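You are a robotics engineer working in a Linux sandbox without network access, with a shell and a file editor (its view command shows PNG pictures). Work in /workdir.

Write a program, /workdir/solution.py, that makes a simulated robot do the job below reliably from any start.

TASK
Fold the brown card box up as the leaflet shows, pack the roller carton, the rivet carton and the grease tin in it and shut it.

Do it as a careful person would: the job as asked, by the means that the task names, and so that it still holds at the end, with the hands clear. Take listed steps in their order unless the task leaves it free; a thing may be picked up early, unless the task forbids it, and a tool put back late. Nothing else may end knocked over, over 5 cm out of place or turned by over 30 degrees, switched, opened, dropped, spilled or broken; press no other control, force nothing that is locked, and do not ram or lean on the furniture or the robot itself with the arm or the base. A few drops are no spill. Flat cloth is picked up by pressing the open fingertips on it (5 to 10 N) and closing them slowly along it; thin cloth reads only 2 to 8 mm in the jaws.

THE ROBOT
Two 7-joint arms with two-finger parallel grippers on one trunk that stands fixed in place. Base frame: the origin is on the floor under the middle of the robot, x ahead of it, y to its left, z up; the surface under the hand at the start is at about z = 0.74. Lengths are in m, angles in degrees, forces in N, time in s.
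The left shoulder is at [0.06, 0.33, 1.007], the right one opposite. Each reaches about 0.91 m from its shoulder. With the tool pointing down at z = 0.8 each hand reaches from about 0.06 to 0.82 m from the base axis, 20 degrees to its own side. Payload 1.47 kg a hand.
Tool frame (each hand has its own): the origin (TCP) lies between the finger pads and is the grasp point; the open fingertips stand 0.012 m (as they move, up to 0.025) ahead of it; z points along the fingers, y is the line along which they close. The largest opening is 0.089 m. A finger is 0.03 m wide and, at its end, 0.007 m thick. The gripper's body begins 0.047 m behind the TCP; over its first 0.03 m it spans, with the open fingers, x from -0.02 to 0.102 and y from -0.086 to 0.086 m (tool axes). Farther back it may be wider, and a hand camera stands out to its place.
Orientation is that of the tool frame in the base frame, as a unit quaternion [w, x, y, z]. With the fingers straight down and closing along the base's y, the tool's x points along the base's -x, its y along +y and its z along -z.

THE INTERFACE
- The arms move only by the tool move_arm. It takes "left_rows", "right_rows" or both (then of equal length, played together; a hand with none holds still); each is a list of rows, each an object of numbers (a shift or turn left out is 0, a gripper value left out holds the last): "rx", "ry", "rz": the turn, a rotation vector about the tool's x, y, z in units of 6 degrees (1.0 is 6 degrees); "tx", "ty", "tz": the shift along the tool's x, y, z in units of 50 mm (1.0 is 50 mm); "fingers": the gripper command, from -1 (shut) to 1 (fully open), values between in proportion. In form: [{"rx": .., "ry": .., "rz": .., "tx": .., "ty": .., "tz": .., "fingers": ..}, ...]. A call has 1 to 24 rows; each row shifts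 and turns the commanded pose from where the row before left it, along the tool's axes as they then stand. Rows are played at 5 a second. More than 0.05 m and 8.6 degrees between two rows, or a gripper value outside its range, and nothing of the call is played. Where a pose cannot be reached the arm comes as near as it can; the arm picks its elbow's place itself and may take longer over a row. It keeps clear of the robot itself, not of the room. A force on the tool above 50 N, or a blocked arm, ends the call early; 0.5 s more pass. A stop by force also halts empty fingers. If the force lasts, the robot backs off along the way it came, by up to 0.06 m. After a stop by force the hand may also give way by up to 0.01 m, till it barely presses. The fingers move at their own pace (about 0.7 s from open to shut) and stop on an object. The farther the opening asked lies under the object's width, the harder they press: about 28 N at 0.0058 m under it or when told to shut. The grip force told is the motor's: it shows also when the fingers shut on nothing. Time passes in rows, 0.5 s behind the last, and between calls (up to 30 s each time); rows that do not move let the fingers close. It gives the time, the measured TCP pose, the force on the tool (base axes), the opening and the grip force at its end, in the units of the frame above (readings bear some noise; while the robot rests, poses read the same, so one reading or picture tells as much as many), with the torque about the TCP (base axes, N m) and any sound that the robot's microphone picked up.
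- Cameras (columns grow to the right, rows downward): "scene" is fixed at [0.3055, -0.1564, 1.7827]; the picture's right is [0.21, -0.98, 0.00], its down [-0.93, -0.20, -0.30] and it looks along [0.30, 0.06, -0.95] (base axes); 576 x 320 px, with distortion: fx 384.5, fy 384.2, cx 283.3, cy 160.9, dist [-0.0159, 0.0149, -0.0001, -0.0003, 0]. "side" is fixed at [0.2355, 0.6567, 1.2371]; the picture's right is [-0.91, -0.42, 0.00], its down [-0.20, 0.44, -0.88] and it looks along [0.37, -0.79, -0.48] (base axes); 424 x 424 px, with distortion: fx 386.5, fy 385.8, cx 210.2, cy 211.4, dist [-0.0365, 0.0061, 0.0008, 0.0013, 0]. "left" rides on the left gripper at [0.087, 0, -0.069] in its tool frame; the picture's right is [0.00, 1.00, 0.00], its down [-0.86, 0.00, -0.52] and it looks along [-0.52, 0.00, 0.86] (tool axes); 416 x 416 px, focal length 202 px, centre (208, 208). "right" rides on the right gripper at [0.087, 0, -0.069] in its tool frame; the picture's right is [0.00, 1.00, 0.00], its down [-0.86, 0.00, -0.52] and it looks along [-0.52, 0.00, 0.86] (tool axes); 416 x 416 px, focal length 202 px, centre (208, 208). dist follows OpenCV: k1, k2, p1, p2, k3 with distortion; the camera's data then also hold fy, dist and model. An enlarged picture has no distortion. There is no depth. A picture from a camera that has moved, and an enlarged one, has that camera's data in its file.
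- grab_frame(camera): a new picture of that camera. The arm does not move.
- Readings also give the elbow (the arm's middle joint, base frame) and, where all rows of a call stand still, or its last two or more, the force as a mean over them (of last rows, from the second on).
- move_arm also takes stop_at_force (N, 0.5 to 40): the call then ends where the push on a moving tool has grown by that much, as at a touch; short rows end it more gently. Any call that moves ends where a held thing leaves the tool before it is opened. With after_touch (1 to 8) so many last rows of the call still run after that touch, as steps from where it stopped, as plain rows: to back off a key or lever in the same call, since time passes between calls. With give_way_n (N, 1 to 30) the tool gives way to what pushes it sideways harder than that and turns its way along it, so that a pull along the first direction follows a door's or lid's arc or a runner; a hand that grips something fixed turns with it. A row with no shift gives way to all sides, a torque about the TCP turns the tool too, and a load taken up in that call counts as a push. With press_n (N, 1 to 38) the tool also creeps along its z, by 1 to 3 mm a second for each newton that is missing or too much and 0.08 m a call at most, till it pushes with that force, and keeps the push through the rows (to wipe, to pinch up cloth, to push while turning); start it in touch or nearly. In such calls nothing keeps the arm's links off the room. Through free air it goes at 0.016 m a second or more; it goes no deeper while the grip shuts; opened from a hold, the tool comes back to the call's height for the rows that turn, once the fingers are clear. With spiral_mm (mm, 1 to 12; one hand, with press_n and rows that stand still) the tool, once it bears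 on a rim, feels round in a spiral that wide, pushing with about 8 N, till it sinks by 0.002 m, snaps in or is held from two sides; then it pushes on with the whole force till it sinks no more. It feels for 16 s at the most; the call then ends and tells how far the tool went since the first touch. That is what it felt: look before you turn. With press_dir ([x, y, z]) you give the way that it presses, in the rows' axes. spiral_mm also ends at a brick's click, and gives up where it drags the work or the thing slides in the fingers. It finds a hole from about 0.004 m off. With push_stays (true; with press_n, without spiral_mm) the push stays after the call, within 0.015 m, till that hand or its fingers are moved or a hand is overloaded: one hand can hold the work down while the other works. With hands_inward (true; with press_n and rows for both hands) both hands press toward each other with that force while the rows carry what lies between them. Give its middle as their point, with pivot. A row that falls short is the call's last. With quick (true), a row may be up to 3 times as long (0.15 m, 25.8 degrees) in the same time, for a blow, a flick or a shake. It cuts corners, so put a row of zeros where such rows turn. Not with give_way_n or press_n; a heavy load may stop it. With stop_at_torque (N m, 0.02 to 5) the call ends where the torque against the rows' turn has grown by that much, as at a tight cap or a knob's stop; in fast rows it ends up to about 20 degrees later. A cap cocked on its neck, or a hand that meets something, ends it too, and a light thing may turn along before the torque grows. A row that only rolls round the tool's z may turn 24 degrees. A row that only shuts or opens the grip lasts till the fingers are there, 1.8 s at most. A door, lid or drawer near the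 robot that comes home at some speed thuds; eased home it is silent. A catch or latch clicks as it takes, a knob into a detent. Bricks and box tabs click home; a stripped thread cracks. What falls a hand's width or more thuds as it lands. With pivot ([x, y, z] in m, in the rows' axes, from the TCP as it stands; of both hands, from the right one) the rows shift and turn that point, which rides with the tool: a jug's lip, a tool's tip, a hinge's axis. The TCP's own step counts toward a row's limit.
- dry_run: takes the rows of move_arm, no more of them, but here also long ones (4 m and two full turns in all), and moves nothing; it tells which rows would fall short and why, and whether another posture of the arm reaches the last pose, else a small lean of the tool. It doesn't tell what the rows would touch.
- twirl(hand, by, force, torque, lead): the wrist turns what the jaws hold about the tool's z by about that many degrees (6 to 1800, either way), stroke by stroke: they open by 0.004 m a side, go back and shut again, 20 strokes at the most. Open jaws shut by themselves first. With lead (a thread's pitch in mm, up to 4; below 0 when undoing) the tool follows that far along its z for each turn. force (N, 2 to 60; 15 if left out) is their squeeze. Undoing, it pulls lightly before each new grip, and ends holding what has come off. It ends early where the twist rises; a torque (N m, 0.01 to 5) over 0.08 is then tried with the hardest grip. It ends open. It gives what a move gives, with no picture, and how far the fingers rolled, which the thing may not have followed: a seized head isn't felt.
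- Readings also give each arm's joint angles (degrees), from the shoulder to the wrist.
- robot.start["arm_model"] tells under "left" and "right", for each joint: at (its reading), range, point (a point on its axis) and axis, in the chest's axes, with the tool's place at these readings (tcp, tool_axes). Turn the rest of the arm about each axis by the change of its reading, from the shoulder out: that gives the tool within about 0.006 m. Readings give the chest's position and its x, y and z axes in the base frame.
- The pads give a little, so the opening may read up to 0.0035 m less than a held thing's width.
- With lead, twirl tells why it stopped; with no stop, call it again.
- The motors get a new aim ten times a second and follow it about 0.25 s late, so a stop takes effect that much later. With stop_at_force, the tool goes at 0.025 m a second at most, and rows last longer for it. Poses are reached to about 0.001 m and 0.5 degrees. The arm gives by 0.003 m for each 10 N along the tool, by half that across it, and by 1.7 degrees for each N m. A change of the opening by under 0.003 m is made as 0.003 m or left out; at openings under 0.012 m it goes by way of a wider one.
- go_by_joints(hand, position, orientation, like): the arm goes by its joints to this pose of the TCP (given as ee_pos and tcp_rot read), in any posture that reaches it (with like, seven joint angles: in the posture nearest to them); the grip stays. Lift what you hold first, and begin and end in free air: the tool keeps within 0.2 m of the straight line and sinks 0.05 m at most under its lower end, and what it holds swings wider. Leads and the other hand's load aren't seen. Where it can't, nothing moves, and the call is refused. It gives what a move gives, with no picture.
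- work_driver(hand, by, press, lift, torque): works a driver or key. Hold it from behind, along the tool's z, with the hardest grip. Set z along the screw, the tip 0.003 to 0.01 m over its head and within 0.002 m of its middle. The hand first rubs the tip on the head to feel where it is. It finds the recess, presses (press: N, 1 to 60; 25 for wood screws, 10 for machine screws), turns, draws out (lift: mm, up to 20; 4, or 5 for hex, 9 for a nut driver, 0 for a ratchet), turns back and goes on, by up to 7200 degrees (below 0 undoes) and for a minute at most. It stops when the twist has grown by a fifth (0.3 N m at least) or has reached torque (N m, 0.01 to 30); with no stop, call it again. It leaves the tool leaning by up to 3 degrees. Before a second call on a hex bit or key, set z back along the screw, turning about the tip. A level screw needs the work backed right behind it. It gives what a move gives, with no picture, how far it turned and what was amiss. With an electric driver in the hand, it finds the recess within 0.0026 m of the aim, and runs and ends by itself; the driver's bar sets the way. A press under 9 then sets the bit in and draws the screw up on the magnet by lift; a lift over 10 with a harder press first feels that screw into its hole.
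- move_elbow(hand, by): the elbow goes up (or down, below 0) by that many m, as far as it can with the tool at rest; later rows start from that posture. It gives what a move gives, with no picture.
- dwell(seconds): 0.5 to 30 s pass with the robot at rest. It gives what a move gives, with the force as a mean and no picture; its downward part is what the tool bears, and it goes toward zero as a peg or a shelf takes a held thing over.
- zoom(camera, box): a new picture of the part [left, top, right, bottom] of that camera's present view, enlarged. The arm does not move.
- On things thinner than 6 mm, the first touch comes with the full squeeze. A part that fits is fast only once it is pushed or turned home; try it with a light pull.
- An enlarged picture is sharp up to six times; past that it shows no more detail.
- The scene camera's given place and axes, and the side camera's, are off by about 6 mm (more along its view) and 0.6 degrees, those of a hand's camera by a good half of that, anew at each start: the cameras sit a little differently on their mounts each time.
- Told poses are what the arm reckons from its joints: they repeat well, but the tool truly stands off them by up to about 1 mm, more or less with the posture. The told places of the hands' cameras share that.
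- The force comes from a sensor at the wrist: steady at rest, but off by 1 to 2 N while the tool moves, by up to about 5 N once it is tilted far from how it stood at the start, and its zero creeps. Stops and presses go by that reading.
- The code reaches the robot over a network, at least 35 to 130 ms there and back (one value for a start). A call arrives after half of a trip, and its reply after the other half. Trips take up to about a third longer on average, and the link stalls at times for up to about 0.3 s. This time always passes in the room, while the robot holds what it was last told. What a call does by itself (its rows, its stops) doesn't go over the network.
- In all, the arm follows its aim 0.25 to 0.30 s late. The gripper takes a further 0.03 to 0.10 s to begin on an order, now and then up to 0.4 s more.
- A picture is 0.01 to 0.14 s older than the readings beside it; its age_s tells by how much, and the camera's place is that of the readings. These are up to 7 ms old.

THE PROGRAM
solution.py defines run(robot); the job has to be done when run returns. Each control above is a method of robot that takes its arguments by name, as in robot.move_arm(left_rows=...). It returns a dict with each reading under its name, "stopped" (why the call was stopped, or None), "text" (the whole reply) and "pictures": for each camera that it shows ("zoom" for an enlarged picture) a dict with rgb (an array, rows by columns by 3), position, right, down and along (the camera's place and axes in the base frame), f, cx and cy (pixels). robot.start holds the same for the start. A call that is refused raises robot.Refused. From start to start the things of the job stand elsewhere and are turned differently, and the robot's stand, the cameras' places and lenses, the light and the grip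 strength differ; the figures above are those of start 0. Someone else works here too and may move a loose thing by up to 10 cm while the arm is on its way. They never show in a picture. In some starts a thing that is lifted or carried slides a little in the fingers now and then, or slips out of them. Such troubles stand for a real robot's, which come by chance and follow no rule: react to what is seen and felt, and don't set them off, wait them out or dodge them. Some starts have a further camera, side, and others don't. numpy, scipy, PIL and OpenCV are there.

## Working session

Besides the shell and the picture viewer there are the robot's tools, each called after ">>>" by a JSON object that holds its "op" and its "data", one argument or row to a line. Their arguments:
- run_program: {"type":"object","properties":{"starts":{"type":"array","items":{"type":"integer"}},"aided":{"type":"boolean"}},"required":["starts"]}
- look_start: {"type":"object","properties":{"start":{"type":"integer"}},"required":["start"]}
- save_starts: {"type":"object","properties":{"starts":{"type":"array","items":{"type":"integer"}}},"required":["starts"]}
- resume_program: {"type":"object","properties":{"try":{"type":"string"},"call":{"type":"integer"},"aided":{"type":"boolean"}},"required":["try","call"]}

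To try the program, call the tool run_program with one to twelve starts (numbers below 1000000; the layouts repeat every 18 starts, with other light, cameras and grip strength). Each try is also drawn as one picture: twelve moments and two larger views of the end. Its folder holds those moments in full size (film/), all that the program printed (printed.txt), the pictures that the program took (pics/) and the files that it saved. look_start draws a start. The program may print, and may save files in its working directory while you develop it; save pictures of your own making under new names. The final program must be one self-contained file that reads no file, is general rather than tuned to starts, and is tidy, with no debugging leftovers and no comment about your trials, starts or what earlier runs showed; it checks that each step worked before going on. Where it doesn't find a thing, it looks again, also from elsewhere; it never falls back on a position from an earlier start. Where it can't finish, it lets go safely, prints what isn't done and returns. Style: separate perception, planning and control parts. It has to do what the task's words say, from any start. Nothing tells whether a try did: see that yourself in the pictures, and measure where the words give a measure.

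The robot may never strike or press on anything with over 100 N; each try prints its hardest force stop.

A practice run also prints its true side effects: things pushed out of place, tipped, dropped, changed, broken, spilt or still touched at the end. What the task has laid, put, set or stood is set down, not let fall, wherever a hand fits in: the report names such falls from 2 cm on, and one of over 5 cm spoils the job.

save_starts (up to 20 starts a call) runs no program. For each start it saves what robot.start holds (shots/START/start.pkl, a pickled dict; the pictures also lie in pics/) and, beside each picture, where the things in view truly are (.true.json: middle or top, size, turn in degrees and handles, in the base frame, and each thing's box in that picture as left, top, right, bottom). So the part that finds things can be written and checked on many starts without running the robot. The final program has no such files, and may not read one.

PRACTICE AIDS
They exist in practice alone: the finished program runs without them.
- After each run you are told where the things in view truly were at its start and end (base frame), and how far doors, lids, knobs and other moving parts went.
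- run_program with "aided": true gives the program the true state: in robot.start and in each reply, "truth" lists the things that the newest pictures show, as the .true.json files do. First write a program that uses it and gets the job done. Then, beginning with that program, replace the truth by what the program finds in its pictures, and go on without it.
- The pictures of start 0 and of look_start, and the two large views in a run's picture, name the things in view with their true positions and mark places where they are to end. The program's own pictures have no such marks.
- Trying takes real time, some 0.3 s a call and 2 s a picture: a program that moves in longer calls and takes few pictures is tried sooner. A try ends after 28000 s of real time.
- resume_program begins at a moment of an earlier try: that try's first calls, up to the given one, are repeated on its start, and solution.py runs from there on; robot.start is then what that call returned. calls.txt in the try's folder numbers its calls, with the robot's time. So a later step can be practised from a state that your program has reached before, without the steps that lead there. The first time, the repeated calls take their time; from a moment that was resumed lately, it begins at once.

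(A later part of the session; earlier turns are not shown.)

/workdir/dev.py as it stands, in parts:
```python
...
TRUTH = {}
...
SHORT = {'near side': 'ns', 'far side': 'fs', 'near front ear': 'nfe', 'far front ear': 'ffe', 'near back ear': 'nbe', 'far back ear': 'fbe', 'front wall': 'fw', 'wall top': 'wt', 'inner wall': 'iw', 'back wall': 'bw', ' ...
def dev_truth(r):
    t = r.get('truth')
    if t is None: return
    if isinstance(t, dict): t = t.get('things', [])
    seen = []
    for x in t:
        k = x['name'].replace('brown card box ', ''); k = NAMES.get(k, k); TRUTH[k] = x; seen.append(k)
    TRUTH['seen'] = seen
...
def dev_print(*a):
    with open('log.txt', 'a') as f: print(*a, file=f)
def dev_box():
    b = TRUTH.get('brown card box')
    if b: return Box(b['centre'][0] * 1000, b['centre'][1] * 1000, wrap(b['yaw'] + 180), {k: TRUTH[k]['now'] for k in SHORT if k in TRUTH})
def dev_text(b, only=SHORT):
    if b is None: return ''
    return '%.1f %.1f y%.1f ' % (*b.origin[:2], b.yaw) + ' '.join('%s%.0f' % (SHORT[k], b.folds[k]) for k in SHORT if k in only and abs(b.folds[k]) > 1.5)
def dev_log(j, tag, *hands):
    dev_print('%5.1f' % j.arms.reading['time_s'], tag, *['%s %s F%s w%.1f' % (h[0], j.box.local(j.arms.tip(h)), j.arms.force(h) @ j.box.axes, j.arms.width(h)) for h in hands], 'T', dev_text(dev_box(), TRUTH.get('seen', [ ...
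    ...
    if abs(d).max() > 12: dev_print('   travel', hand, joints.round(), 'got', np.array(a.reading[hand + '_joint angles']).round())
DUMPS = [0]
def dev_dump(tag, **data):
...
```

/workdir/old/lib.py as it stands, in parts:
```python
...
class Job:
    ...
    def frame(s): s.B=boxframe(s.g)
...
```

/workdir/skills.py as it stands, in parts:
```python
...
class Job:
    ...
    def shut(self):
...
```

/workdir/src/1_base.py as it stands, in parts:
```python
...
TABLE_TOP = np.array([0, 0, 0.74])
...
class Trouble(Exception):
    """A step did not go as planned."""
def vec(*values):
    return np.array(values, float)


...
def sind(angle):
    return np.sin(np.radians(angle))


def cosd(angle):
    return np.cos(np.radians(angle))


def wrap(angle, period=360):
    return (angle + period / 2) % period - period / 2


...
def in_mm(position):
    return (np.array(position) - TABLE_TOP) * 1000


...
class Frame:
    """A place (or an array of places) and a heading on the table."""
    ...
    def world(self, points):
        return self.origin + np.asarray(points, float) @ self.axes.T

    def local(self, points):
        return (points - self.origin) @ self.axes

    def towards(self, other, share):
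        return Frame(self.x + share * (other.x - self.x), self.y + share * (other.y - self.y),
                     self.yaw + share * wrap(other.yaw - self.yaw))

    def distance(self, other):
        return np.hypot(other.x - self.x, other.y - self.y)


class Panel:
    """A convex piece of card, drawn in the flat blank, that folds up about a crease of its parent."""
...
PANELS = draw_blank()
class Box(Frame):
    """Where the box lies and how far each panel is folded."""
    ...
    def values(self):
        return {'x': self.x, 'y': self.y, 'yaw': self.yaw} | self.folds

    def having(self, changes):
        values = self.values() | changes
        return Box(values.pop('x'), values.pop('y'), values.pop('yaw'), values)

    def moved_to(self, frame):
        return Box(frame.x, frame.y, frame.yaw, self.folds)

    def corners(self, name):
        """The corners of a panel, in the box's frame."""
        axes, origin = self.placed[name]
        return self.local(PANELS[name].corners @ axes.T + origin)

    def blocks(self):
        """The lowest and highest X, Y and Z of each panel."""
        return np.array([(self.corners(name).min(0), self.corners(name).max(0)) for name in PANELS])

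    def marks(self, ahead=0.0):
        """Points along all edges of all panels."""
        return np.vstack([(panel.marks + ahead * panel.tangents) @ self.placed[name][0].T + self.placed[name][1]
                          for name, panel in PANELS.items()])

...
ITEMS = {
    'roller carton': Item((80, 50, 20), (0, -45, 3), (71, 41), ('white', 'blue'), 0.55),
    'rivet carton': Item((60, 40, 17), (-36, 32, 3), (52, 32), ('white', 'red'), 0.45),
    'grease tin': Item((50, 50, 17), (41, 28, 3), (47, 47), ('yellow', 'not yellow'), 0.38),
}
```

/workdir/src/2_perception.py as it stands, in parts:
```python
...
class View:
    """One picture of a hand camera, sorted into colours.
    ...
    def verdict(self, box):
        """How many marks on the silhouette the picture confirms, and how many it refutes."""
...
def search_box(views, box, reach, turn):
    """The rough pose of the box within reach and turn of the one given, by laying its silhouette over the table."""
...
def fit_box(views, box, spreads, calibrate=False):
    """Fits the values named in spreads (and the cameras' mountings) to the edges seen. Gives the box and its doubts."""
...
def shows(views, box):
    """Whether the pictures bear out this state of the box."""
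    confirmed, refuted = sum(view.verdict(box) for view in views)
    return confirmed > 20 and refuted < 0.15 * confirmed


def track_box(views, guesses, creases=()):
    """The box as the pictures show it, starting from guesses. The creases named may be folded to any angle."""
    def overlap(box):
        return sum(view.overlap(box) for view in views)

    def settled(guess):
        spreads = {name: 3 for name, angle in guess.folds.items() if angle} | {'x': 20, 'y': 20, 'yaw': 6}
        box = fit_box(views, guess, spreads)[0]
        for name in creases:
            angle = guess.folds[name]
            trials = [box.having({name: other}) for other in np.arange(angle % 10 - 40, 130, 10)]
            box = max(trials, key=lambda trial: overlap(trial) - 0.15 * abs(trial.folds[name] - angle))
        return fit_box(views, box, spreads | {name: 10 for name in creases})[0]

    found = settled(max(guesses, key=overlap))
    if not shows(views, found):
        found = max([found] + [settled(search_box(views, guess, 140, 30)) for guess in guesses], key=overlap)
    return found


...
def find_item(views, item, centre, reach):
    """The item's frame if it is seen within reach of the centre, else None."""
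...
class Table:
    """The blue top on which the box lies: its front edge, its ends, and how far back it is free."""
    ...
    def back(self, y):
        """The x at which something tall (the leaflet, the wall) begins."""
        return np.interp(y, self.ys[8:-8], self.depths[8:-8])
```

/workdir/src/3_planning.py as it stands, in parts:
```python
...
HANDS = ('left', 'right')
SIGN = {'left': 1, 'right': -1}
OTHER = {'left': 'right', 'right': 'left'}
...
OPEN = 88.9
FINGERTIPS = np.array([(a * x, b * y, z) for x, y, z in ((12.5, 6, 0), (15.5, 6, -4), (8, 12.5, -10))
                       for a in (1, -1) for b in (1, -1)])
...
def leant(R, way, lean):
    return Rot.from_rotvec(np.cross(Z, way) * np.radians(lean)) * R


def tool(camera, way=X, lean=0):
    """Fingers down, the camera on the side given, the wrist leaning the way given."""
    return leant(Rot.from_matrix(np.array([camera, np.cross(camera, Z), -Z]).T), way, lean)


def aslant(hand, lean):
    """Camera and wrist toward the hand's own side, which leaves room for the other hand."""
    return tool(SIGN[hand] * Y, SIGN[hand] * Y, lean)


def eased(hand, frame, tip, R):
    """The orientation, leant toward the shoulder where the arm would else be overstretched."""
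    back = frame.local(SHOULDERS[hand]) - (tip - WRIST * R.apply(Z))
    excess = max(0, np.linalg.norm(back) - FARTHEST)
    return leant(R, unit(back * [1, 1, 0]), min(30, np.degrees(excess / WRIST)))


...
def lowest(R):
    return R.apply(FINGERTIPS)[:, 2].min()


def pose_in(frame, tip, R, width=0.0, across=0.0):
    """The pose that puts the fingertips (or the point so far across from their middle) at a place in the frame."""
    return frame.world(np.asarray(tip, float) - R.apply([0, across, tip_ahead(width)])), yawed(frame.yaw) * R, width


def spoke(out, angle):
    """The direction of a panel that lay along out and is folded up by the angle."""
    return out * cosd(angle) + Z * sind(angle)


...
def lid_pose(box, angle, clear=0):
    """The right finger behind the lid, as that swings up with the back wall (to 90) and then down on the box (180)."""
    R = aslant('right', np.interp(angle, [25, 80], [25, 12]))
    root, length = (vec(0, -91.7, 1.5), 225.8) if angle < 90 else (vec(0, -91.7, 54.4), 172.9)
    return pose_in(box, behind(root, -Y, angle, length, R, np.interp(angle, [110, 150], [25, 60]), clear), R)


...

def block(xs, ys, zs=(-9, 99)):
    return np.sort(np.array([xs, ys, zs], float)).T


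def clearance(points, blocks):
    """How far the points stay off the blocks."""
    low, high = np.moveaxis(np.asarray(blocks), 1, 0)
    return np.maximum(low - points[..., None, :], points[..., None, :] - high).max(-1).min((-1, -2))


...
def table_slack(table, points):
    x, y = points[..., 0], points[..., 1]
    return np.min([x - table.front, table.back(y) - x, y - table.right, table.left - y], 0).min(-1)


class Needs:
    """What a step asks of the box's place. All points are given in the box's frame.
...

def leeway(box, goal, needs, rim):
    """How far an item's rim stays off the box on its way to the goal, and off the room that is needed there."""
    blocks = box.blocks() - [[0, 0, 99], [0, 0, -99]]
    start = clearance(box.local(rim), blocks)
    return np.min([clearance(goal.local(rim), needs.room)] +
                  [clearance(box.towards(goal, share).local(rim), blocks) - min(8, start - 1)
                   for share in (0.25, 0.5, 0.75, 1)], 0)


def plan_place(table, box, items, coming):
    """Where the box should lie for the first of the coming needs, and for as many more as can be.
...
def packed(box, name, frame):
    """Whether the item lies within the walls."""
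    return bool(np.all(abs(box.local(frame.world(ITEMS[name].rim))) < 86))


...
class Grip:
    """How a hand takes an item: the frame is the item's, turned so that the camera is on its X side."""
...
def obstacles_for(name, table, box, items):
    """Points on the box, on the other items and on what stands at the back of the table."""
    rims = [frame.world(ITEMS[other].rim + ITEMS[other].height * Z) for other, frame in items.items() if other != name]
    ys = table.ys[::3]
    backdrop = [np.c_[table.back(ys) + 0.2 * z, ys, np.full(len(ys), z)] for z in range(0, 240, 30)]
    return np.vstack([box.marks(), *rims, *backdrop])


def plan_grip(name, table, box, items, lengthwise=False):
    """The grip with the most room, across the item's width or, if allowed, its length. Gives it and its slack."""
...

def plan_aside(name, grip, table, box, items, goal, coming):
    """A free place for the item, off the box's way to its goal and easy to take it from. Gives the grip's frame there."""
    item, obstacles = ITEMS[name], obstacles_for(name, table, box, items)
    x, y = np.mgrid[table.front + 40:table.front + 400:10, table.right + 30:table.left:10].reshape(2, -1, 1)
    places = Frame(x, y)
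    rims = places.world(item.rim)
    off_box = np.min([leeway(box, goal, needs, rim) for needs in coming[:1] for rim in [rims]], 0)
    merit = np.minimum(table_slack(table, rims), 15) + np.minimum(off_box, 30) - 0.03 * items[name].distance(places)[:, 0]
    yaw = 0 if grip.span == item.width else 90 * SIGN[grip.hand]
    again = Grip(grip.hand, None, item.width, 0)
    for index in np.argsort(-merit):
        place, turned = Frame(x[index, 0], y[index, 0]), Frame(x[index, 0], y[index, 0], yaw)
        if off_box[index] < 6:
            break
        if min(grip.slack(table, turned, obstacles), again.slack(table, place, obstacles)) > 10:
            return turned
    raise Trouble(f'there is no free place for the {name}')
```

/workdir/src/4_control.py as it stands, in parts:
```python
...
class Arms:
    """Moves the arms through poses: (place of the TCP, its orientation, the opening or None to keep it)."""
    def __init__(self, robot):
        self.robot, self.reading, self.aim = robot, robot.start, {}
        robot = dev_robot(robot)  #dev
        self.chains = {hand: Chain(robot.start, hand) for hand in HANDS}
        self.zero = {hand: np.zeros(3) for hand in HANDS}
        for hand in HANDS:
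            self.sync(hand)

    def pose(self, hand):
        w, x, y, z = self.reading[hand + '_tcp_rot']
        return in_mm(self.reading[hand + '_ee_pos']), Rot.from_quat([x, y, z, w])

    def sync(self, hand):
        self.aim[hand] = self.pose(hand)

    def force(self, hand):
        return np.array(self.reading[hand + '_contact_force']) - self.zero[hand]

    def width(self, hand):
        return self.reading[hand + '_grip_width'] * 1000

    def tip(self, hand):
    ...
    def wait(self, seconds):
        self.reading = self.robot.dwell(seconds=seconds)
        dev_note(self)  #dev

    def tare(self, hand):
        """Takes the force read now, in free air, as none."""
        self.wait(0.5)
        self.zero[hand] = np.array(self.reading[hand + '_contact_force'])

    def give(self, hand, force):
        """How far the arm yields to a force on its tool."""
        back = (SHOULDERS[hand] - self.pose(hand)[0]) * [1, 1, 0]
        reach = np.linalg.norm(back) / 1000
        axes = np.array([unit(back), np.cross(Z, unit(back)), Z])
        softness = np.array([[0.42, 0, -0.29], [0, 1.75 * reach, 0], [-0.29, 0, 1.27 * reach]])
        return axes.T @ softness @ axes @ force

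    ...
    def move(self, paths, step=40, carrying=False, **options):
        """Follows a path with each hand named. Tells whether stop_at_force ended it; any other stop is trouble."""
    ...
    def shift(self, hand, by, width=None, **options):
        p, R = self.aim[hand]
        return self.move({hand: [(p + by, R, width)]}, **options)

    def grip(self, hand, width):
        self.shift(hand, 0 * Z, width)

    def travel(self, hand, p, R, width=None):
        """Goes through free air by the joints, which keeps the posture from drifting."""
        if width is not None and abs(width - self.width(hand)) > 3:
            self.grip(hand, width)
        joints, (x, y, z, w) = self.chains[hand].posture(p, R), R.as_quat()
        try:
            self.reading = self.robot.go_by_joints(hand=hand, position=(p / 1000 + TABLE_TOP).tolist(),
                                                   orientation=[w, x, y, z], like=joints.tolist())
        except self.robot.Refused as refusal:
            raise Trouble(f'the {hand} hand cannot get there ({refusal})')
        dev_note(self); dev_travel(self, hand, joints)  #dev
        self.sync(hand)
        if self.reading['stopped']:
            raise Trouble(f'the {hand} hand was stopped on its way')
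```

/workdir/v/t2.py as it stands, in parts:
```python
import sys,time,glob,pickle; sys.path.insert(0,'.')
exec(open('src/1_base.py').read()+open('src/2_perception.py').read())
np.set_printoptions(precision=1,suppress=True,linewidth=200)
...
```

```bash
cd /workdir; python3 - <<'EOF'
s=open('src/3_planning.py').read()
s=s[:s.index('def plan_aside')]+'''def plan_aside(name, grip, table, box, items, goal, needs):
    """A free place for the item, off the box's way to its goal and easy to reach. Gives the grip's frame there."""
    item, obstacles = ITEMS[name], obstacles_for(name, table, box, items)
    x, y = np.mgrid[table.front + 40:table.front + 400:10, table.right + 30:table.left:10].reshape(2, -1, 1)
    rims = Frame(x, y).world(item.rim)
    free = np.minimum(leeway(box, goal, needs, rims), clearance(box.local(rims), footprint(box)))
    merit = np.minimum(table_slack(table, rims), 15) + np.minimum(free, 30) - 0.03 * items[name].distance(Frame(x, y))[:, 0]
    next_grip = Grip(grip.hand, None, item.width, 0)
    for index in np.argsort(-merit):
        place = Frame(x[index, 0], y[index, 0])
        turned = Frame(place.x, place.y, 0 if grip.span == item.width else 90 * SIGN[grip.hand])
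        if (free[index] > 6 and table_slack(table, rims[index]) > 0
                and clearance(place.local(obstacles), [block((-55, 55), (-40, 40))]) > 0
                and min(grip.slack(table, turned, obstacles), next_grip.slack(table, place, obstacles)) > 10):
            return turned
    raise Trouble(f'there is no free place for the {name}')
'''
s=s.replace('''def leeway(box, goal, needs, rim):
    """How far an item's rim stays off the box on its way to the goal, and off the room that is needed there."""
    blocks = box.blocks() - [[0, 0, 99], [0, 0, -99]]
    start = clearance(box.local(rim), blocks)
    return np.min([clearance(goal.local(rim), needs.room)] +
                  [clearance(box.towards(goal, share).local(rim), blocks) - min(8, start - 1)
                   for share in (0.25, 0.5, 0.75, 1)], 0)
''','''def footprint(box):
    return [block(*box.corners(name).T[:2, :, None].repeat(2, 2)) for name in PANELS]


def leeway(box, goal, needs, rim):
    """How far an item's rim stays off the box on its way to the goal, and off the room that is needed there."""
    blocks = footprint(box)
    margin = np.minimum(4, clearance(box.local(rim), blocks) - 5)
    return np.min([clearance(goal.local(rim), needs.room)] +
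                  [clearance(box.towards(goal, share).local(rim), blocks) - margin for share in (0.25, 0.5, 0.75, 1)], 0)
''')
s=s.replace("    return [block(*box.corners(name).T[:2, :, None].repeat(2, 2)) for name in PANELS]","    return [block(*box.corners(name).T[:2]) for name in PANELS]")
s=s.replace('''def block(xs, ys, zs=(-9, 99)):
    return np.sort(np.array([xs, ys, zs], float)).T
''','''def block(xs, ys, zs=(-99, 99)):
    return np.array([(min(values), max(values)) for values in (xs, ys, zs)], float).T
''')
open('src/3_planning.py','w').write(s)
s=open('src/1_base.py').read()
a=s.index('    def blocks(self):'); b=s.index('    def marks(self')
s=s[:a]+s[b:]
open('src/1_base.py','w').write(s)

s=open('src/4_control.py').read()
s=s.replace('''        self.zero = {hand: np.zeros(3) for hand in HANDS}
''','''        self.zero = {hand: np.zeros(3) for hand in HANDS}
        self.error = {hand: np.zeros(3) for hand in HANDS}
''')
s=s.replace("return in_mm(self.reading[hand + '_ee_pos']), Rot.from_quat([x, y, z, w])","return in_mm(self.reading[hand + '_ee_pos']) + self.error[hand], Rot.from_quat([x, y, z, w])")
s=s.replace('''        try:
            self.reading = self.robot.go_by_joints(hand=hand, position=(p / 1000 + TABLE_TOP).tolist(),
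                                                   orientation=[w, x, y, z], like=joints.tolist())''','''        position = (p - self.error[hand]) / 1000 + TABLE_TOP
        try:
            self.reading = self.robot.go_by_joints(hand=hand, position=position.tolist(), orientation=[w, x, y, z],
                                                   like=joints.tolist())''')
s=s.replace('''    def tare(self, hand):
        """Takes the force read now, in free air, as none."""
        self.wait(0.5)
''','''    def tare(self, hand):
        """Lets the hand come to rest in free air and takes the force read there as none."""
        self.wait(0.5)
''')
s=s.replace('''    def sync(self, hand):
        self.aim[hand] = self.pose(hand)
''','''    def sync(self, hand):
        """Notes that the robot has made the hand's present pose its aim."""
        self.aim[hand] = self.pose(hand)

    def calibrate(self, hand, error):
        """Notes by how much the hand truly stands off its told place."""
        self.aim[hand] = (self.aim[hand][0] + error - self.error[hand], self.aim[hand][1])
        self.error[hand] = error
''')
s=s.replace('''    def grip(self, hand, width):
        self.shift(hand, 0 * Z, width)
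''','''    def grip(self, hand, *widths):
        self.move({hand: [self.aim[hand] + (width,) for width in widths]})

    def press(self, hand, path, way, force):
        """Follows the path while pushing the given way with the force."""
        self.move({hand: path}, press_n=float(force - self.zero[hand] @ way),
                  press_dir=self.aim[hand][1].inv().apply(way).tolist())
''')
open('src/4_control.py','w').write(s)
EOF
cat > src/5_skills.py <<'EOF'


# ---------------------------------------------------------------------------------------------------------------------
# Control: looking, touching and moving things about
# ---------------------------------------------------------------------------------------------------------------------

class Worker:
    """The two hands, and what is known of the table, the box and the items. Points are in the box's frame."""

    def __init__(self, robot):
        self.robot, self.arms = robot, Arms(robot)
        self.mounts = {hand: np.zeros(8) for hand in HANDS}
        self.box, self.table, self.items = Box(550, 0, 0), None, {}

    def look(self, hand):
        reply = self.robot.grab_frame(camera=hand)
        dev_look(self, hand, reply)  #dev
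        return View(hand, reply['pictures'][hand], self.mounts[hand])

    def look_from(self, x, ys, z, camera=None):
        """A picture with each hand. With a camera side given, the fingers are open; else they look at each other."""
        spot = Frame(self.box.x, self.box.y)
        for hand, y in zip(HANDS, ys):
            R = eased(hand, spot, vec(x, y, z), aslant(hand, 0) if camera is None else tool(camera))
            self.arms.travel(hand, *pose_in(spot, (x, y, z), R, 0 if camera is None else OPEN))
        self.arms.wait(0.5)
        return [self.look(hand) for hand in HANDS]

    def look_around(self):
        return self.look_from(-30, (150, -250), 260, -X) + self.look_from(-10, (150, -250), 240, X)

    def survey(self):
        """Finds the flat blank, the table and the items, and from the blank how the cameras sit on the hands."""
        views = [View(hand, self.robot.start['pictures'][hand], self.mounts[hand]) for hand in HANDS]
        for _ in range(4):
            self.box = search_box(views[-2:], self.box, 300, 45)
            views += self.look_around() + self.look_from(0, (130, -250), 220)
            self.box = fit_box(views, search_box(views[-2:], self.box, 140, 30), {'x': 50, 'y': 50, 'yaw': 20}, True)[0]
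            dev_print('survey', dev_err(self.box), [v.verdict(self.box) for v in views], views[-2].mount, views[-1].mount)  #dev
            if shows(views, self.box) and not any(refutes(view, self.box) for view in views):
                break
            views = views[-2:]
        else:
            raise Trouble('the flat blank is not to be seen')
        for view in views[-2:]:
            self.mounts[view.hand] = view.mount
            self.arms.calibrate(view.hand, vec(*view.mount[6:], 0))
        self.table = Table(views, self.box)
        self.note_items(views[2:], 560)
        dev_print('table', self.table.front, self.table.right, self.table.left, self.table.back(self.box.y))  #dev

    def note_items(self, views, reach):
        """Looks for each item where it was last seen, then within reach of there."""
        for name, item in ITEMS.items():
            last = self.items.get(name)
            found = last and find_item(views, item, self.under(name), 12)
            found = found or find_item(views, item, (last or self.box).origin, reach)
            if found:
                self.items[name] = found

    def under(self, name):
        """The point below the item's middle on which it rests."""
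        return self.items[name].origin + 3 * Z * packed(self.box, name, self.items[name])

    def watch(self, guesses=(), creases=(), height=220):
        """Takes both hands away and sees how the box and the items lie."""
        self.withdraw()
        views = self.look_from(0, (130, -250), height)
        self.box = track_box(views, [*guesses, self.box], creases)
        dev_watch(self, views, guesses, creases)  #dev
        if not shows(views, self.box):
            views += self.look_from(-40, (170, -210), 280)
            self.box = track_box(views[2:], [self.box, *guesses], creases)
            dev_watch(self, views[2:], guesses, creases)  #dev
        self.note_items(views, 130)

    def glance(self, hand):
        """Makes sure that the box has not been moved while the hand was on its way."""
        view = self.look(hand)
        if refutes(view, self.box):
            found = fit_box([view], search_box([view], self.box, 140, 30), {'x': 20, 'y': 20, 'yaw': 6})[0]
            dev_print('   glance', view.verdict(self.box), view.verdict(found), dev_err(found))  #dev
            if found.distance(self.box) > 4 and shows([view], found):
                self.box = found
                raise Trouble('the box has been moved')

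    def at(self, hand):
        return self.box.local(self.arms.tip(hand))

    def felt(self, hand):
        return self.arms.force(hand) @ self.box.axes

    def go(self, hand, tips, R, **options):
        return self.arms.move({hand: [pose_in(self.box, tip, R) for tip in tips]}, **options)

    def rise(self, hand, height=110):
        if self.at(hand)[2] < height - 2:
            self.arms.shift(hand, (height - self.at(hand)[2]) * Z)

    def withdraw(self):
        for hand in sorted(HANDS, key=lambda hand: self.arms.force(hand)[2]):
            self.rise(hand, 120)

    def stand_aside(self, hand, *ys):
        """Keeps an idle hand well away from where the other one is going to be."""
        y = SIGN[hand] * (max(SIGN[hand] * np.array(ys)) + 210)
        if SIGN[hand] * (y - self.arms.tip(hand)[1]) > 10:
            self.arms.shift(hand, (y - self.arms.tip(hand)[1]) * Y)

    def hover(self, hand, x, y, R, height=110):
        self.rise(hand, height)
        self.arms.travel(hand, *pose_in(self.box, (x, y, height), R))
        self.arms.tare(hand)

    def descend(self, hand, pose, above=30):
        """Goes straight down to the pose, the last stretch by feel."""
        p, R, width = pose
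        self.arms.move({hand: [(p + above * Z, R, width)]}, step=25)
        if self.arms.move({hand: [pose]}, step=5, stop_at_force=6):
            raise Trouble('something is in the way')

    def touch_down(self, hand, x, y, R, z, beyond=8):
        """Lowers the shut fingers on a face at height z. Tells whether they met it."""
        self.descend(hand, pose_in(self.box, (x, y, z + 7 - lowest(R)), R), 22)
        touched = self.go(hand, [(x, y, z - beyond - lowest(R))], R, stop_at_force=2.5, step=2)
        dev_print('   touch', hand, touched, 'z %.1f' % (self.at(hand)[2] + lowest(R)), 'want', z)  #dev
        return touched

    def bear(self, hand, force):
        """Leans on what the fingers touch till that pushes back with the force."""
        self.arms.shift(hand, -self.arms.give(hand, self.box.axes @ force), step=5)

    def hold(self, hand, x, y, lean, down, against=0 * X, top=3):
        """Pins the card to the table, ready for a push from the side."""
        R = aslant(hand, lean)
        self.hover(hand, x, y, R)
        if not self.touch_down(hand, x, y, R, top):
            raise Trouble('the holding hand felt nothing')
        force = against + down * Z
        self.bear(hand, force)
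        missing = 1 - self.felt(hand)[2] / down
        if abs(missing) > 0.12:
            self.bear(hand, force * np.clip(missing, -0.4, 0.4))
        dev_log(self, 'hold', hand)  #dev

    def drag(self, goal):
        """Slides the box toward the goal under a finger of each hand. The card lags, so the fingers go a bit farther."""
        spots = {'left': vec(0, 20, 0), 'right': vec(0, -200, 0)}
        farthest = max(np.linalg.norm(goal.world(spot) - self.box.world(spot)) for spot in spots.values())
        expected = self.box.towards(goal, min(1, 90 / farthest))
        end = self.box.towards(expected, 1.3)
        turns = {hand: eased(hand, self.box, spots[hand] + 110 * Z, aslant(hand, 10)) for hand in HANDS}
        for hand in HANDS:
            self.hover(hand, *spots[hand][:2], turns[hand])
        self.glance('left')
        for hand in HANDS:
            if not self.touch_down(hand, *spots[hand][:2], turns[hand], 3):
                raise Trouble('the fingers felt no card')
            spots[hand] = self.at(hand) - self.arms.give(hand, 9 * Z) @ self.box.axes
        self.arms.move({hand: [pose_in(frame, spots[hand], turns[hand]) for frame in (self.box, end)]
                        for hand in HANDS}, step=5)
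        dev_log(self, 'dragged', *HANDS)  #dev
        self.arms.move({hand: [(self.arms.pose(hand)[0] + rise * Z, self.arms.aim[hand][1], None) for rise in (3, 115)]
                        for hand in HANDS})
        self.box = self.box.moved_to(expected)

    def take(self, name, grip):
        """Looks at the item from above, grips it and lifts it over the box's walls."""
        hand, item = grip.hand, ITEMS[name]
        self.arms.travel(hand, *grip.pose(grip.frame, 100)[:2], grip.opening)
        self.arms.tare(hand)
        seen = find_item([self.look(hand)], item, self.under(name), 130)
        if not seen:
            del self.items[name]
            raise Trouble(f'the {name} is gone')
        turn = 0 if item.round else wrap(seen.yaw - self.items[name].yaw, 180)
        self.items[name] = seen
        if seen.distance(grip.frame) > 10 or abs(turn) > 10:
            raise Trouble(f'the {name} has been moved')
        grip.frame, floor = Frame(seen.x, seen.y, grip.frame.yaw + turn), self.under(name)[2]
        self.descend(hand, grip.pose(grip.frame, floor), 28)
        self.arms.grip(hand, grip.span + 6, 0, 0, 0)
        dev_log(self, 'grip', hand)  #dev
        if abs(self.arms.width(hand) - grip.span) > 4:
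            self.arms.grip(hand, grip.opening)
            raise Trouble(f'the grip on the {name} missed')
        self.arms.move({hand: [grip.pose(grip.frame, 70)]}, step=15, carrying=True)

    def set_down(self, grip, frame, floor):
        """Lowers what is held till it stands. Tells whether it stands as low as it should."""
        self.arms.move({grip.hand: [grip.pose(frame, 70)]}, step=15, carrying=True)
        self.arms.move({grip.hand: [grip.pose(frame, floor + 22)]}, step=5, carrying=True, stop_at_force=5) or \
            self.arms.move({grip.hand: [grip.pose(frame, floor - 3)]}, step=2, carrying=True, stop_at_force=2.5)
        dev_log(self, 'down', grip.hand)  #dev
        return self.arms.pose(grip.hand)[0][2] < grip.pose(frame, floor + 13)[0][2]

    def carry(self, name, grip, target, floor):
        """Carries the item to the target; if something is in the way there, it goes back."""
        hand = grip.hand
        self.stand_aside(OTHER[hand], grip.frame.y, target.y)
        try:
            self.take(name, grip)
            if not self.set_down(grip, target, floor):
                self.arms.move({hand: [grip.pose(target, 70)]}, step=15, carrying=True)
                self.set_down(grip, grip.frame, self.under(name)[2])
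                raise Trouble(f'something lies where the {name} should go')
            self.items[name] = Frame(target.x, target.y, target.yaw + self.items[name].yaw - grip.frame.yaw)
        finally:
            self.release(hand, grip.span)

    def release(self, hand, span):
        """Opens the fingers, but only once what they hold rests on something."""
        if abs(self.arms.width(hand) - span) < 5:
            if self.at(hand)[2] > 25:
                self.arms.shift(hand, (4 - self.at(hand)[2]) * Z, step=4, stop_at_force=3)
            self.arms.grip(hand, span + 8)

    def set_aside(self, name, goal, needs):
        known = self.table, self.box, self.items
        grip, slack = plan_grip(name, *known, lengthwise=True)
        dev_print('aside', name, grip.hand, vec(grip.frame.yaw, grip.span, slack))  #dev
        self.carry(name, grip, plan_aside(name, grip, *known, goal, needs), 0)

    def make_room(self, coming):
        """Moves the box, and any item in its way, till the first of the coming needs is met."""
        for _ in range(8):
            goal, in_the_way = plan_place(self.table, self.box, self.items, coming)
            dev_print('place', coming[0].slack(self.table, self.box).round(), goal and vec(goal.x, goal.y), goal and [round(float(n.slack(self.table, goal))) for n in coming], in_the_way)  #dev
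            if in_the_way:
                self.set_aside(in_the_way[0], goal, coming[0])
            elif goal and (goal.distance(self.box) > 4 or abs(self.box.yaw) > 2):
                self.drag(goal)
            else:
                return
            self.watch()
        raise Trouble('the box will not slide to where it can be worked on')


# ---------------------------------------------------------------------------------------------------------------------
# Control: the steps of the job
# ---------------------------------------------------------------------------------------------------------------------

class Step:
    """One step: what it needs, how it is done, and the folds that it should leave."""

    name, needs, result, height = '', None, {}, 220

    def done(self, worker):
        raise NotImplementedError

    def do(self, worker):
        raise NotImplementedError


class Bend(Step):
    """One finger lifts a flat panel by friction on its edge and bends it far over, as the crease springs back by 2/5.

    The other hand pins the card beside the crease.
    """

    hand, stages = 'right', (0, 20, 40, 55)

    def __init__(self, panel, hinge, length, push, bend, rest, least):
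        self.name, self.panel, self.out = f'fold the {panel}', panel, PANELS[panel].out
        self.hinge, self.length, self.push = vec(*hinge, 0), length, push
        self.edge, self.radius = self.hinge + length * self.out, length
        self.bend, self.result, self.least = bend, {panel: rest}, least

    def turn(self, angle):
        """The finger's orientation while the panel stands at the angle."""
        return aslant('right', np.interp(angle, [60, 110], [10, 22])) if self.out[0] else tool(X)

    def done(self, worker):
        return worker.box.folds[self.panel] >= self.least

    def do(self, worker):
        angle = worker.box.folds[self.panel]
        if angle < 16:
            self.lift(worker, max(angle, 0))
            angle = 28
        else:
            worker.hover(self.hand, *self.behind(angle - 8, 8)[:2], self.turn(angle - 8))
            self.pin(worker)
        self.sweep(worker, angle - 8, self.bend + 5 * (angle > 0.8 * self.least))

    def pin(self, worker):
        x, y, lean = self.pinned
        worker.hold(OTHER[self.hand], x, y, lean, 28, -8 * self.out)

    def lift(self, worker, first):
        arms, hand, out, axes = worker.arms, self.hand, self.out, worker.box.axes
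        R = leant(self.turn(0), -out, 3)
        x, y, _ = self.edge + 14 * out
        worker.hover(hand, x, y, R)
        worker.glance(hand)
        on_top = worker.touch_down(hand, x, y, R, 0, 4)
        self.pin(worker)
        if on_top:
            worker.bear(hand, 5 * Z + 2 * out)
        else:
            arms.shift(hand, 2 * Z)
        arms.shift(hand, -7 * axes @ out, step=3)
        arms.press(hand, [arms.aim[hand] + (None,)] * 4, -axes @ out, self.push)
        dev_log(worker, ' pre', hand, OTHER[hand])  #dev
        for begin, end in zip(self.stages, self.stages[1:]):
            p, aim = arms.aim[hand]
            angles = np.linspace(begin, end, min(24, int(np.radians(end - begin) * self.radius / 1.2) + 1) + 1)[1:]
            arc = [(p + self.radius * axes @ (spoke(out, angle) - spoke(out, begin)), aim, None) for angle in angles]
            arms.press(hand, arc, -axes @ spoke(out, 1.1 * begin), self.push)
            dev_log(worker, ' lift%d' % end, hand, OTHER[hand])  #dev
            if worker.felt(hand) @ spoke(out, end) < 0.3 * self.push:
                raise Trouble('the finger slipped off the edge')
        arms.shift(hand, axes @ (0.7 * self.radius * out + 5 * Z), step=8)

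    def behind(self, angle, clear=0):
        depth = np.interp(angle, [90, 135], [25, 14])
        return behind(self.hinge + Panel.HALF * Z, self.out, angle, self.length, self.turn(angle), depth, clear)

    def sweep(self, worker, first, last):
        def pose(angle, clear=0, up=0):
            return pose_in(worker.box, self.behind(angle, clear) + up * Z, self.turn(angle))

        arms, hand = worker.arms, self.hand
        arms.move({hand: [pose(first, 8, 30), pose(first, 8)]}, step=20)
        arms.move({hand: [pose(angle) for angle in np.linspace(first + 8, last, int((last - first) / 7) + 1)]}, step=8)
        dev_log(worker, 'swept', hand)  #dev
        for _ in range(3):
            arms.wait(2)
            arms.shift(hand, 0.9 * np.clip(pose(last)[0] - arms.pose(hand)[0], -6, 6))
        arms.wait(6)
        dev_log(worker, ' held', hand)  #dev
        end = 0.4 * last
        arms.move({hand: [pose(angle) for angle in np.linspace(last, end, 7)[1:]] + [pose(end, 8), pose(end, 8, 70)]},
                  step=20)


class Side(Bend):
    def __init__(self, side, sx):
        super().__init__(f'{side} side', (86.6 * sx, -25), 53, 14, 154, 91, 86)
        self.result |= {f'{side} front ear': -22, f'{side} back ear': -22}
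        self.pinned = -12 * sx, -19, 25
        self.needs = Needs([(-12 * sx, 95)], [(139 * sx, -72), (50 * sx, -126)], block((90 * sx, 180 * sx), (-55, 5)),
                           [(210, -25)] if sx > 0 else [], None if sx > 0 else self.edge[:2].tolist())


class Wing(Bend):
    def __init__(self, side, sx):
        super().__init__(f'{side} wing', (82 * sx, -250), 44.5, 15, 166, 97, 91)
        self.pinned = -15 * sx, -244, 25
        self.needs = Needs([(-15 * sx, -130)], [(127 * sx, -297), (50 * sx, -351)],
                           block((90 * sx, 165 * sx), (-280, -220)),
                           [(196, -250)] if sx > 0 else [], None if sx > 0 else self.edge[:2].tolist())


class Flap(Bend):
    def __init__(self):
        super().__init__('flap', (0, -317.5), 45, 15, 130, 76, 68)
        self.pinned = 0, -200, 18
        self.needs = Needs([(0, -116)], [(0, -362), (0, -300)], block((-25, 25), (-395, -320)), [(0, -390)])


class WallTop(Bend):
    """The upper crease of the front wall is broken while that lies flat; a light push makes it give first."""

    hand, stages = 'left', (0, 15, 30, 42, 58)

    def __init__(self):
        super().__init__('wall top', (0, 144.6), 56, 9, 160, 90, 78)
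        self.edge, self.radius, self.pinned = vec(46, 204.5, 0), 62, (14, -40, 25)
        self.needs = Needs([(46, 205), (0, 110)], [(14, -154)], block((-25, 70), (150, 236)), [(46, 232)])


class Ears(Step):
    """A finger turns both ears at one end far into the box, while the other hand pins its floor."""

    def __init__(self, end, hand):
        self.name, self.hand, self.sy = f'fold the {end} ears', hand, SIGN[hand]
        self.result = {f'{side} {end} ear': 89 for side in ('far', 'near')}
        wrists = {hand: [(x, y * self.sy) for x in (125, -125) for y in (60, 190)], OTHER[hand]: [(0, -146 * self.sy)]}
        self.needs = Needs(**wrists, room=block((-155, 155), (30 * self.sy, 160 * self.sy)), spots=[(224, 130 * self.sy)])

    def done(self, worker):
        return all(worker.box.folds[ear] > 65 for ear in self.result)

    def do(self, worker):
        worker.hold(OTHER[self.hand], 0, -45 * self.sy, 22, 14)
        for ear, sx in zip(self.result, (1, -1)):
            if worker.box.folds[ear] < 75:
                self.turn_in(worker, sx, min(worker.box.folds[ear], -22) - 10)
        if self.hand == 'right':
            for sx in (-1, 1):
                self.square(worker, sx)

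    def turn_in(self, worker, sx, first, last=153):
        hand, sy, R = self.hand, self.sy, tool(X, self.sy * Y, 13)
        shape = R.apply(FINGERTIPS)

        def tip(angle, clear=0, up=0):
            along, outside = vec(-sx * sind(angle), sy * cosd(angle), 0), vec(sx * cosd(angle), sy * sind(angle), 0)
            contact = vec(86.6 * sx, 88.3 * sy, 7 + up - lowest(R)) + 44 * along + (Panel.HALF + clear) * outside
            return contact - shape[np.argmin(shape @ outside)] * [1, 1, 0]

        worker.hover(hand, *tip(first, 9)[:2], R, 85)
        worker.descend(hand, pose_in(worker.box, tip(first, 9), R), 50)
        worker.go(hand, [tip(angle) for angle in np.linspace(first, last, 21)], R, step=15)
        dev_log(worker, 'ear', hand)  #dev
        worker.arms.wait(6)
        worker.go(hand, [tip(angle) for angle in np.linspace(last, 80, 7)[1:]] + [tip(80, 6), tip(80, 6, 75)], R, step=20)
        dev_log(worker, 'rest')  #dev

    def square(self, worker, sx):
        """Pushes a side upright again, which the ears have drawn outward."""
        R = tool(Y)
        worker.hover(self.hand, 120 * sx, -50, R, 85)
        worker.go(self.hand, [(120 * sx, -50, 35)], R, step=20)
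        worker.go(self.hand, [(99.8 * sx, -50, 35)], R, step=6)
        worker.go(self.hand, [(112 * sx, -50, 35), (112 * sx, -50, 85)], R, step=15)
        dev_log(worker, 'squared')  #dev


class Crease(Step):
    """A hand pinches the upright panel at the end of a flat wall and swings the wall up, which breaks its crease."""

    def swing(self, worker, hand, pose, peak, rest):
        arms = worker.arms
        arms.travel(hand, *pose(0, 40, 75))
        arms.tare(hand)
        worker.glance(hand)
        self.pin(worker)
        if arms.move({hand: [pose(0, 40, 35), pose(0, 40)]}, step=5, stop_at_force=6):
            raise Trouble('the fingers met the card')
        try:
            arms.move({hand: [pose(0, width) for width in (30, 20, 10, 0, 0, 0)]})
            dev_log(worker, 'grip', hand)  #dev
            if not 1.5 < arms.width(hand) < 7:
                raise Trouble('the fingers did not get the card')
            arms.move({hand: [pose(angle, 0) for angle in np.linspace(0, peak, 13)[1:]]}, step=self.pace)
            dev_log(worker, 'swung', hand)  #dev
            arms.wait(4)
            arms.move({hand: [pose(angle, 0) for angle in np.linspace(peak, rest, 5)[1:]]}, step=1.5 * self.pace)
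            arms.move({hand: [pose(rest, width) for width in (15, 30, 40, 40)]})
        finally:
            arms.grip(hand, 40)
        arms.move({hand: [pose(rest, 40, 55)]}, step=20)


class FrontCrease(Crease):
    name, result, pace = 'crease the front wall', {'front wall': 24, 'wall top': 81}, 4
    needs = Needs([(0, 125), (0, -20)], [(14, -200)], block((-90, 90), (90, 175)))

    def done(self, worker):
        return worker.box.folds['front wall'] > 14

    def pin(self, worker):
        worker.hold('right', 14, -40, 25, 20)

    def do(self, worker):
        def pose(angle, width, back=0):
            R = tool(X, -Y, 4 + 0.55 * angle)
            return pose_in(worker.box, vec(0, 91.7, 1.5) + 53.5 * spoke(Y, angle) + R.apply(-Z) * (28 + back), R, width)

        self.swing(worker, 'left', pose, 48, 27)


class FrontWall(Step):
    """One finger raises the front wall, the other rolls the inner wall over the ears, and a pinch latches its tabs."""

    name, result = 'roll the front wall', {'front wall': 90, 'wall top': 84, 'inner wall': 96}
    needs = Needs([(0, 240), (0, 75)], [(14, -154)], block((-90, 90), (90, 185)))
    latched = False

    def done(self, worker):
        return self.latched and worker.box.folds['front wall'] > 80

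    def do(self, worker):
        arms, hand, R = worker.arms, 'left', tool(X, Y, 28)

        def pushing(angle, clear=0, up=0):
            finger = np.minimum(FINGERTIPS, [99, 0, 99])
            tip = behind(vec(0, 91.7, 1.5), Y, angle, 56, R, 15, clear, finger)
            return pose_in(worker.box, tip + up * Z, R, OPEN, -OPEN / 2)

        def jaws(lean, width, z):
            return pose_in(worker.box, (0, 93.9, z), tool(X, Y, lean), width, -width / 2)

        first = min(worker.box.folds['front wall'], 70) - 6
        arms.travel(hand, *pushing(first, 10, 95))
        arms.tare(hand)
        worker.glance(hand)
        worker.hold('right', 14, -40, 25, 24)
        worker.descend(hand, pushing(first, 10), 50)
        arms.move({hand: [pushing(angle) for angle in np.linspace(first + 7, 88.5, 8)]}, step=6)
        dev_log(worker, 'wall', hand)  #dev
        try:
            arms.move({hand: [jaws(28, width, 42) for width in (80, 70, 60, 52, 46, 42, 42)]}, step=5)
            arms.move({hand: [jaws(20, 42, 39), jaws(12, 42, 35), jaws(5, 41, 28), jaws(0, 38, 22)]}, step=5)
            dev_log(worker, 'upright', hand)  #dev
            arms.move({hand: [jaws(0, 34, 18), jaws(0, 30, 18), jaws(0, 30, 7)]}, step=5)
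            dev_log(worker, 'low', hand)  #dev
            for _ in range(3):
                arms.move({hand: [jaws(0, width, 7) for width in (24, 24, 19, 19, 14, 14, 9, 9)]}, step=5)
                arms.grip(hand, 0)
                dev_log(worker, 'pinch', hand)  #dev
                self.latched = arms.width(hand) < 11
                if self.latched:
                    break
                arms.wait(10)
                arms.move({hand: [jaws(0, 30, 7)] * 2})
        finally:
            arms.grip(hand, max(30, arms.width(hand)))


class Pack(Step):
    def __init__(self, item):
        self.name, self.item, self.berth = f'pack the {item}', item, vec(*ITEMS[item].berth)
        self.needs = Needs([self.berth[:2]], [self.berth[:2]], block((-86, 86), (-86, 86)))

    def done(self, worker):
        return self.item in worker.items and packed(worker.box, self.item, worker.items[self.item])

    def do(self, worker):
        if self.item not in worker.items:
            worker.note_items(worker.look_around(), 560)
            raise Trouble(f'the {self.item} had to be looked for')
        grip, slack = plan_grip(self.item, worker.table, worker.box, worker.items)
        dev_print('grip', self.item, grip.hand, vec(grip.frame.yaw, grip.span, slack))  #dev
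        if slack < -10:
            return worker.set_aside(self.item, worker.box, self.needs)
        x, y, floor = worker.box.world(self.berth)
        worker.carry(self.item, grip, Frame(x, y, worker.box.yaw), floor)


def pin_by_item(worker):
    """Pins the packed box by a finger on the rivet carton."""
    x, y, _ = worker.box.local(worker.items['rivet carton'].origin)
    worker.hold('left', x, y, 22, 9, top=20)


class BackCrease(Crease):
    name, result, pace = 'crease the back wall', {'back wall': 10}, 10
    needs = Needs([(-36, 133)], [(0, -374), (0, -50)], block((-85, 85), (-360, -90)), [(-95, 90), (-95, -90)])

    def done(self, worker):
        return worker.box.folds['back wall'] > 5

    def pin(self, worker):
        pin_by_item(worker)

    def do(self, worker):
        def pose(angle, width, back=0):
            R = tool(X, Y, 0.85 * angle - 12)
            return pose_in(worker.box, vec(0, -91.7, 1.5) + 225.8 * spoke(-Y, angle) + R.apply(-Z) * (18 + back), R, width)

        self.swing(worker, 'right', pose, 55, 16)


class Shut(Step):
    """The right finger swings the lid over; the left one backs the box, then tucks the flap in behind the front wall."""

    name, result, height = 'shut the lid', {'back wall': 88, 'lid': 92, 'flap': 88}, 290
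    needs = Needs([(-36, 133), (0, 205)], [(0, -459), (0, -50)], block((-45, 45), (-385, 135)), [(-95, 90), (-95, -90)])

    def done(self, worker):
        return worker.box.folds['back wall'] > 82 and worker.box.folds['back wall'] + worker.box.folds['lid'] > 176

    def do(self, worker):
        arms, box, R = worker.arms, worker.box, aslant('left', 22)

        def swing(*angles, **options):
            arms.move({'right': [lid_pose(box, angle) for angle in angles]}, **options)
            dev_log(worker, 'lid%d' % angles[-1], *HANDS)  #dev

        def guide(*points, **options):
            corner = R.apply(FINGERTIPS)[:, 1].min()
            worker.go('left', [(0, y - corner, z - lowest(R)) for y, z in points], R, **options)

        _, y, z = box.corners('lid')[1]
        first = max(7, np.degrees(np.arctan2(z, -91.7 - y)) - 6)
        p, under, _ = lid_pose(box, first, 28)
        arms.travel('right', p + max(140 - p[2], 40) * Z, under, 0)
        arms.tare('right')
        worker.glance('right')
        pin_by_item(worker)
        arms.move({'right': [lid_pose(box, first, 28), lid_pose(box, first)]}, step=20)
        swing(*np.linspace(first, 112, 13)[1:], step=12)
        arms.wait(4)
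        worker.rise('left', 76)
        guide((104, 70), (104, 35), (94, 35), step=12)
        swing(120, 128, 136, 144, 152, 159, step=8)
        guide((101, 35), (101, 60), (77, 60), step=6)
        swing(163, 166, 169, step=4)
        guide((110, 62), (170, 110), step=12)
        swing(173, 177, 179, 181, step=3, stop_at_force=8)
        arms.wait(12)
        arms.shift('right', 60 * Z, step=5)
EOF
cat > src/6_job.py <<'EOF'


# ---------------------------------------------------------------------------------------------------------------------
# The job
# ---------------------------------------------------------------------------------------------------------------------

ATTEMPTS = 5


def job_steps():
    return [Side('far', 1), Side('near', -1), Ears('front', 'left'), Ears('back', 'right'),
            WallTop(), FrontCrease(), FrontWall(), Wing('far', 1), Wing('near', -1), Flap(),
            *map(Pack, ITEMS), BackCrease(), Shut()]


def carry_out(worker, step, coming):
    """Works on the step till the pictures show it done."""
    for _ in range(ATTEMPTS):
        if step.done(worker):
            return
        dev_step(worker, step)  #dev
        try:
            worker.make_room(coming)
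            step.do(worker)
        except Trouble as trouble:
            print(f'{step.name}: {trouble}')
            dev_print('TROUBLE', trouble)  #dev
        worker.watch([worker.box.having(step.result)], step.result, step.height)
    if not step.done(worker):
        raise Trouble(f'{ATTEMPTS} attempts failed')


def run(robot):
    worker, steps = Worker(robot), job_steps()
    try:
        if not dev_resume(worker, steps):  #dev
            worker.survey()
        while steps:
            carry_out(worker, steps[0], [step.needs for step in steps])
            steps.pop(0)
        print('The box is folded, packed and shut.')
    except Trouble as trouble:
        print(f'Stopped: {trouble}. Not done: {", ".join(step.name for step in steps)}.')
        worker.withdraw()
EOF
python3 - <<'EOF'
s=open('/workdir/src/2_perception.py').read()
s=s.replace('''def track_box(''','''def refutes(view, box):
    confirmed, refuted = view.verdict(box)
    return refuted > 5 + 0.15 * confirmed


def track_box(''')
open('/workdir/src/2_perception.py','w').write(s)
s=open('/workdir/dev.py').read()
s=s[:s.index('DUMPS = [0]')]+'''DUMPS = [0]; PICS = {}; RESUME = None; STOP_AFTER = None
def dev_dump(tag, **data):
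    DUMPS[0] += 1
    with open('d%03d_%s.pkl' % (DUMPS[0], tag), 'wb') as f: _pickle.dump(dict(data, truth=dict(TRUTH)), f)
def dev_robot(robot):
    dev_truth(robot.start)
    if 'arm_model' in robot.start:
        PICS['start'] = {k: robot.start[k] for k in ('arm_model', 'chest axes', 'chest position')}
        return robot
    PICS['start'] = RESUME['start']
    return type('R', (), {'start': RESUME['start']})
def dev_look(w, hand, reply):
    dev_truth(reply); PICS[hand] = reply['pictures'][hand]
def dev_err(box):
    t = dev_box()
    if t is None: return dev_text(box)
    return 'E %.1f %.1f y%.1f ' % (box.x - t.x, box.y - t.y, wrap(box.yaw - t.yaw)) + ' '.join('%s%+.0f' % (SHORT[k], box.folds[k] - t.folds[k]) for k in SHORT if abs(box.folds[k] - t.folds[k]) > 2)
def dev_watch(w, views, guesses, creases):
    dev_dump('watch', pics={h: PICS[h] for h in HANDS}, mounts=w.mounts, box=w.box.values(), guesses=[g.values() for g in guesses], creases=list(creases))
    dev_print('%5.1f WATCH %d' % (w.arms.reading['time_s'], DUMPS[0]), dev_text(w.box), sum(v.verdict(w.box) for v in views), dev_err(w.box) if TRUTH else '')
def dev_step(w, step):
    if STOP_AFTER == step.name: raise Trouble('dev stop')
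    state = dict(start=PICS['start'], mounts=w.mounts, box=w.box.values(), table=w.table.__dict__, items={k: (f.x, f.y, f.yaw) for k, f in w.items.items()}, step=step.name, time=w.arms.reading['time_s'])
    with open('state_%04d.pkl' % w.arms.reading['time_s'], 'wb') as f: _pickle.dump(state, f)
    dev_print('%5.1f ==== %s' % (w.arms.reading['time_s'], step.name))
def dev_resume(w, steps):
    if 'arm_model' in w.robot.start: return False
    w.mounts = RESUME['mounts']; w.box = Box(0, 0, 0).having(RESUME['box']); w.table = Table.__new__(Table); w.table.__dict__.update(RESUME['table'])
    w.items = {k: Frame(*v) for k, v in RESUME['items'].items()}
    for h in HANDS: w.arms.calibrate(h, vec(*w.mounts[h][6:], 0))
    while steps[0].name != RESUME['step']: steps.pop(0)
    return True
'''
open('/workdir/dev.py','w').write(s)
EOF
cp exp.py old/exp043.py; echo "" > exp.py
cat > mk.sh <<'EOF'
cat src/[1-6]_*.py dev.py exp.py > solution.py; python3 -m py_compile solution.py
EOF
sh mk.sh; cat runs/043_start0/calls.txt | head -20
```

```text
1 2.7 s go_by_joints
2 6.4 s go_by_joints
3 7.5 s dwell
4 7.6 s grab_frame
5 7.7 s grab_frame
6 12.1 s go_by_joints
7 16.3 s go_by_joints
8 17.4 s dwell
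9 17.5 s grab_frame
10 17.6 s grab_frame
11 19.1 s move_arm
12 21.7 s go_by_joints
13 23.6 s move_arm
14 26.2 s go_by_joints
15 27.3 s dwell
16 27.4 s grab_frame
17 27.5 s grab_frame
18 27.6 s dry_run
19 27.7 s dry_run
20 27.8 s dry_run
```

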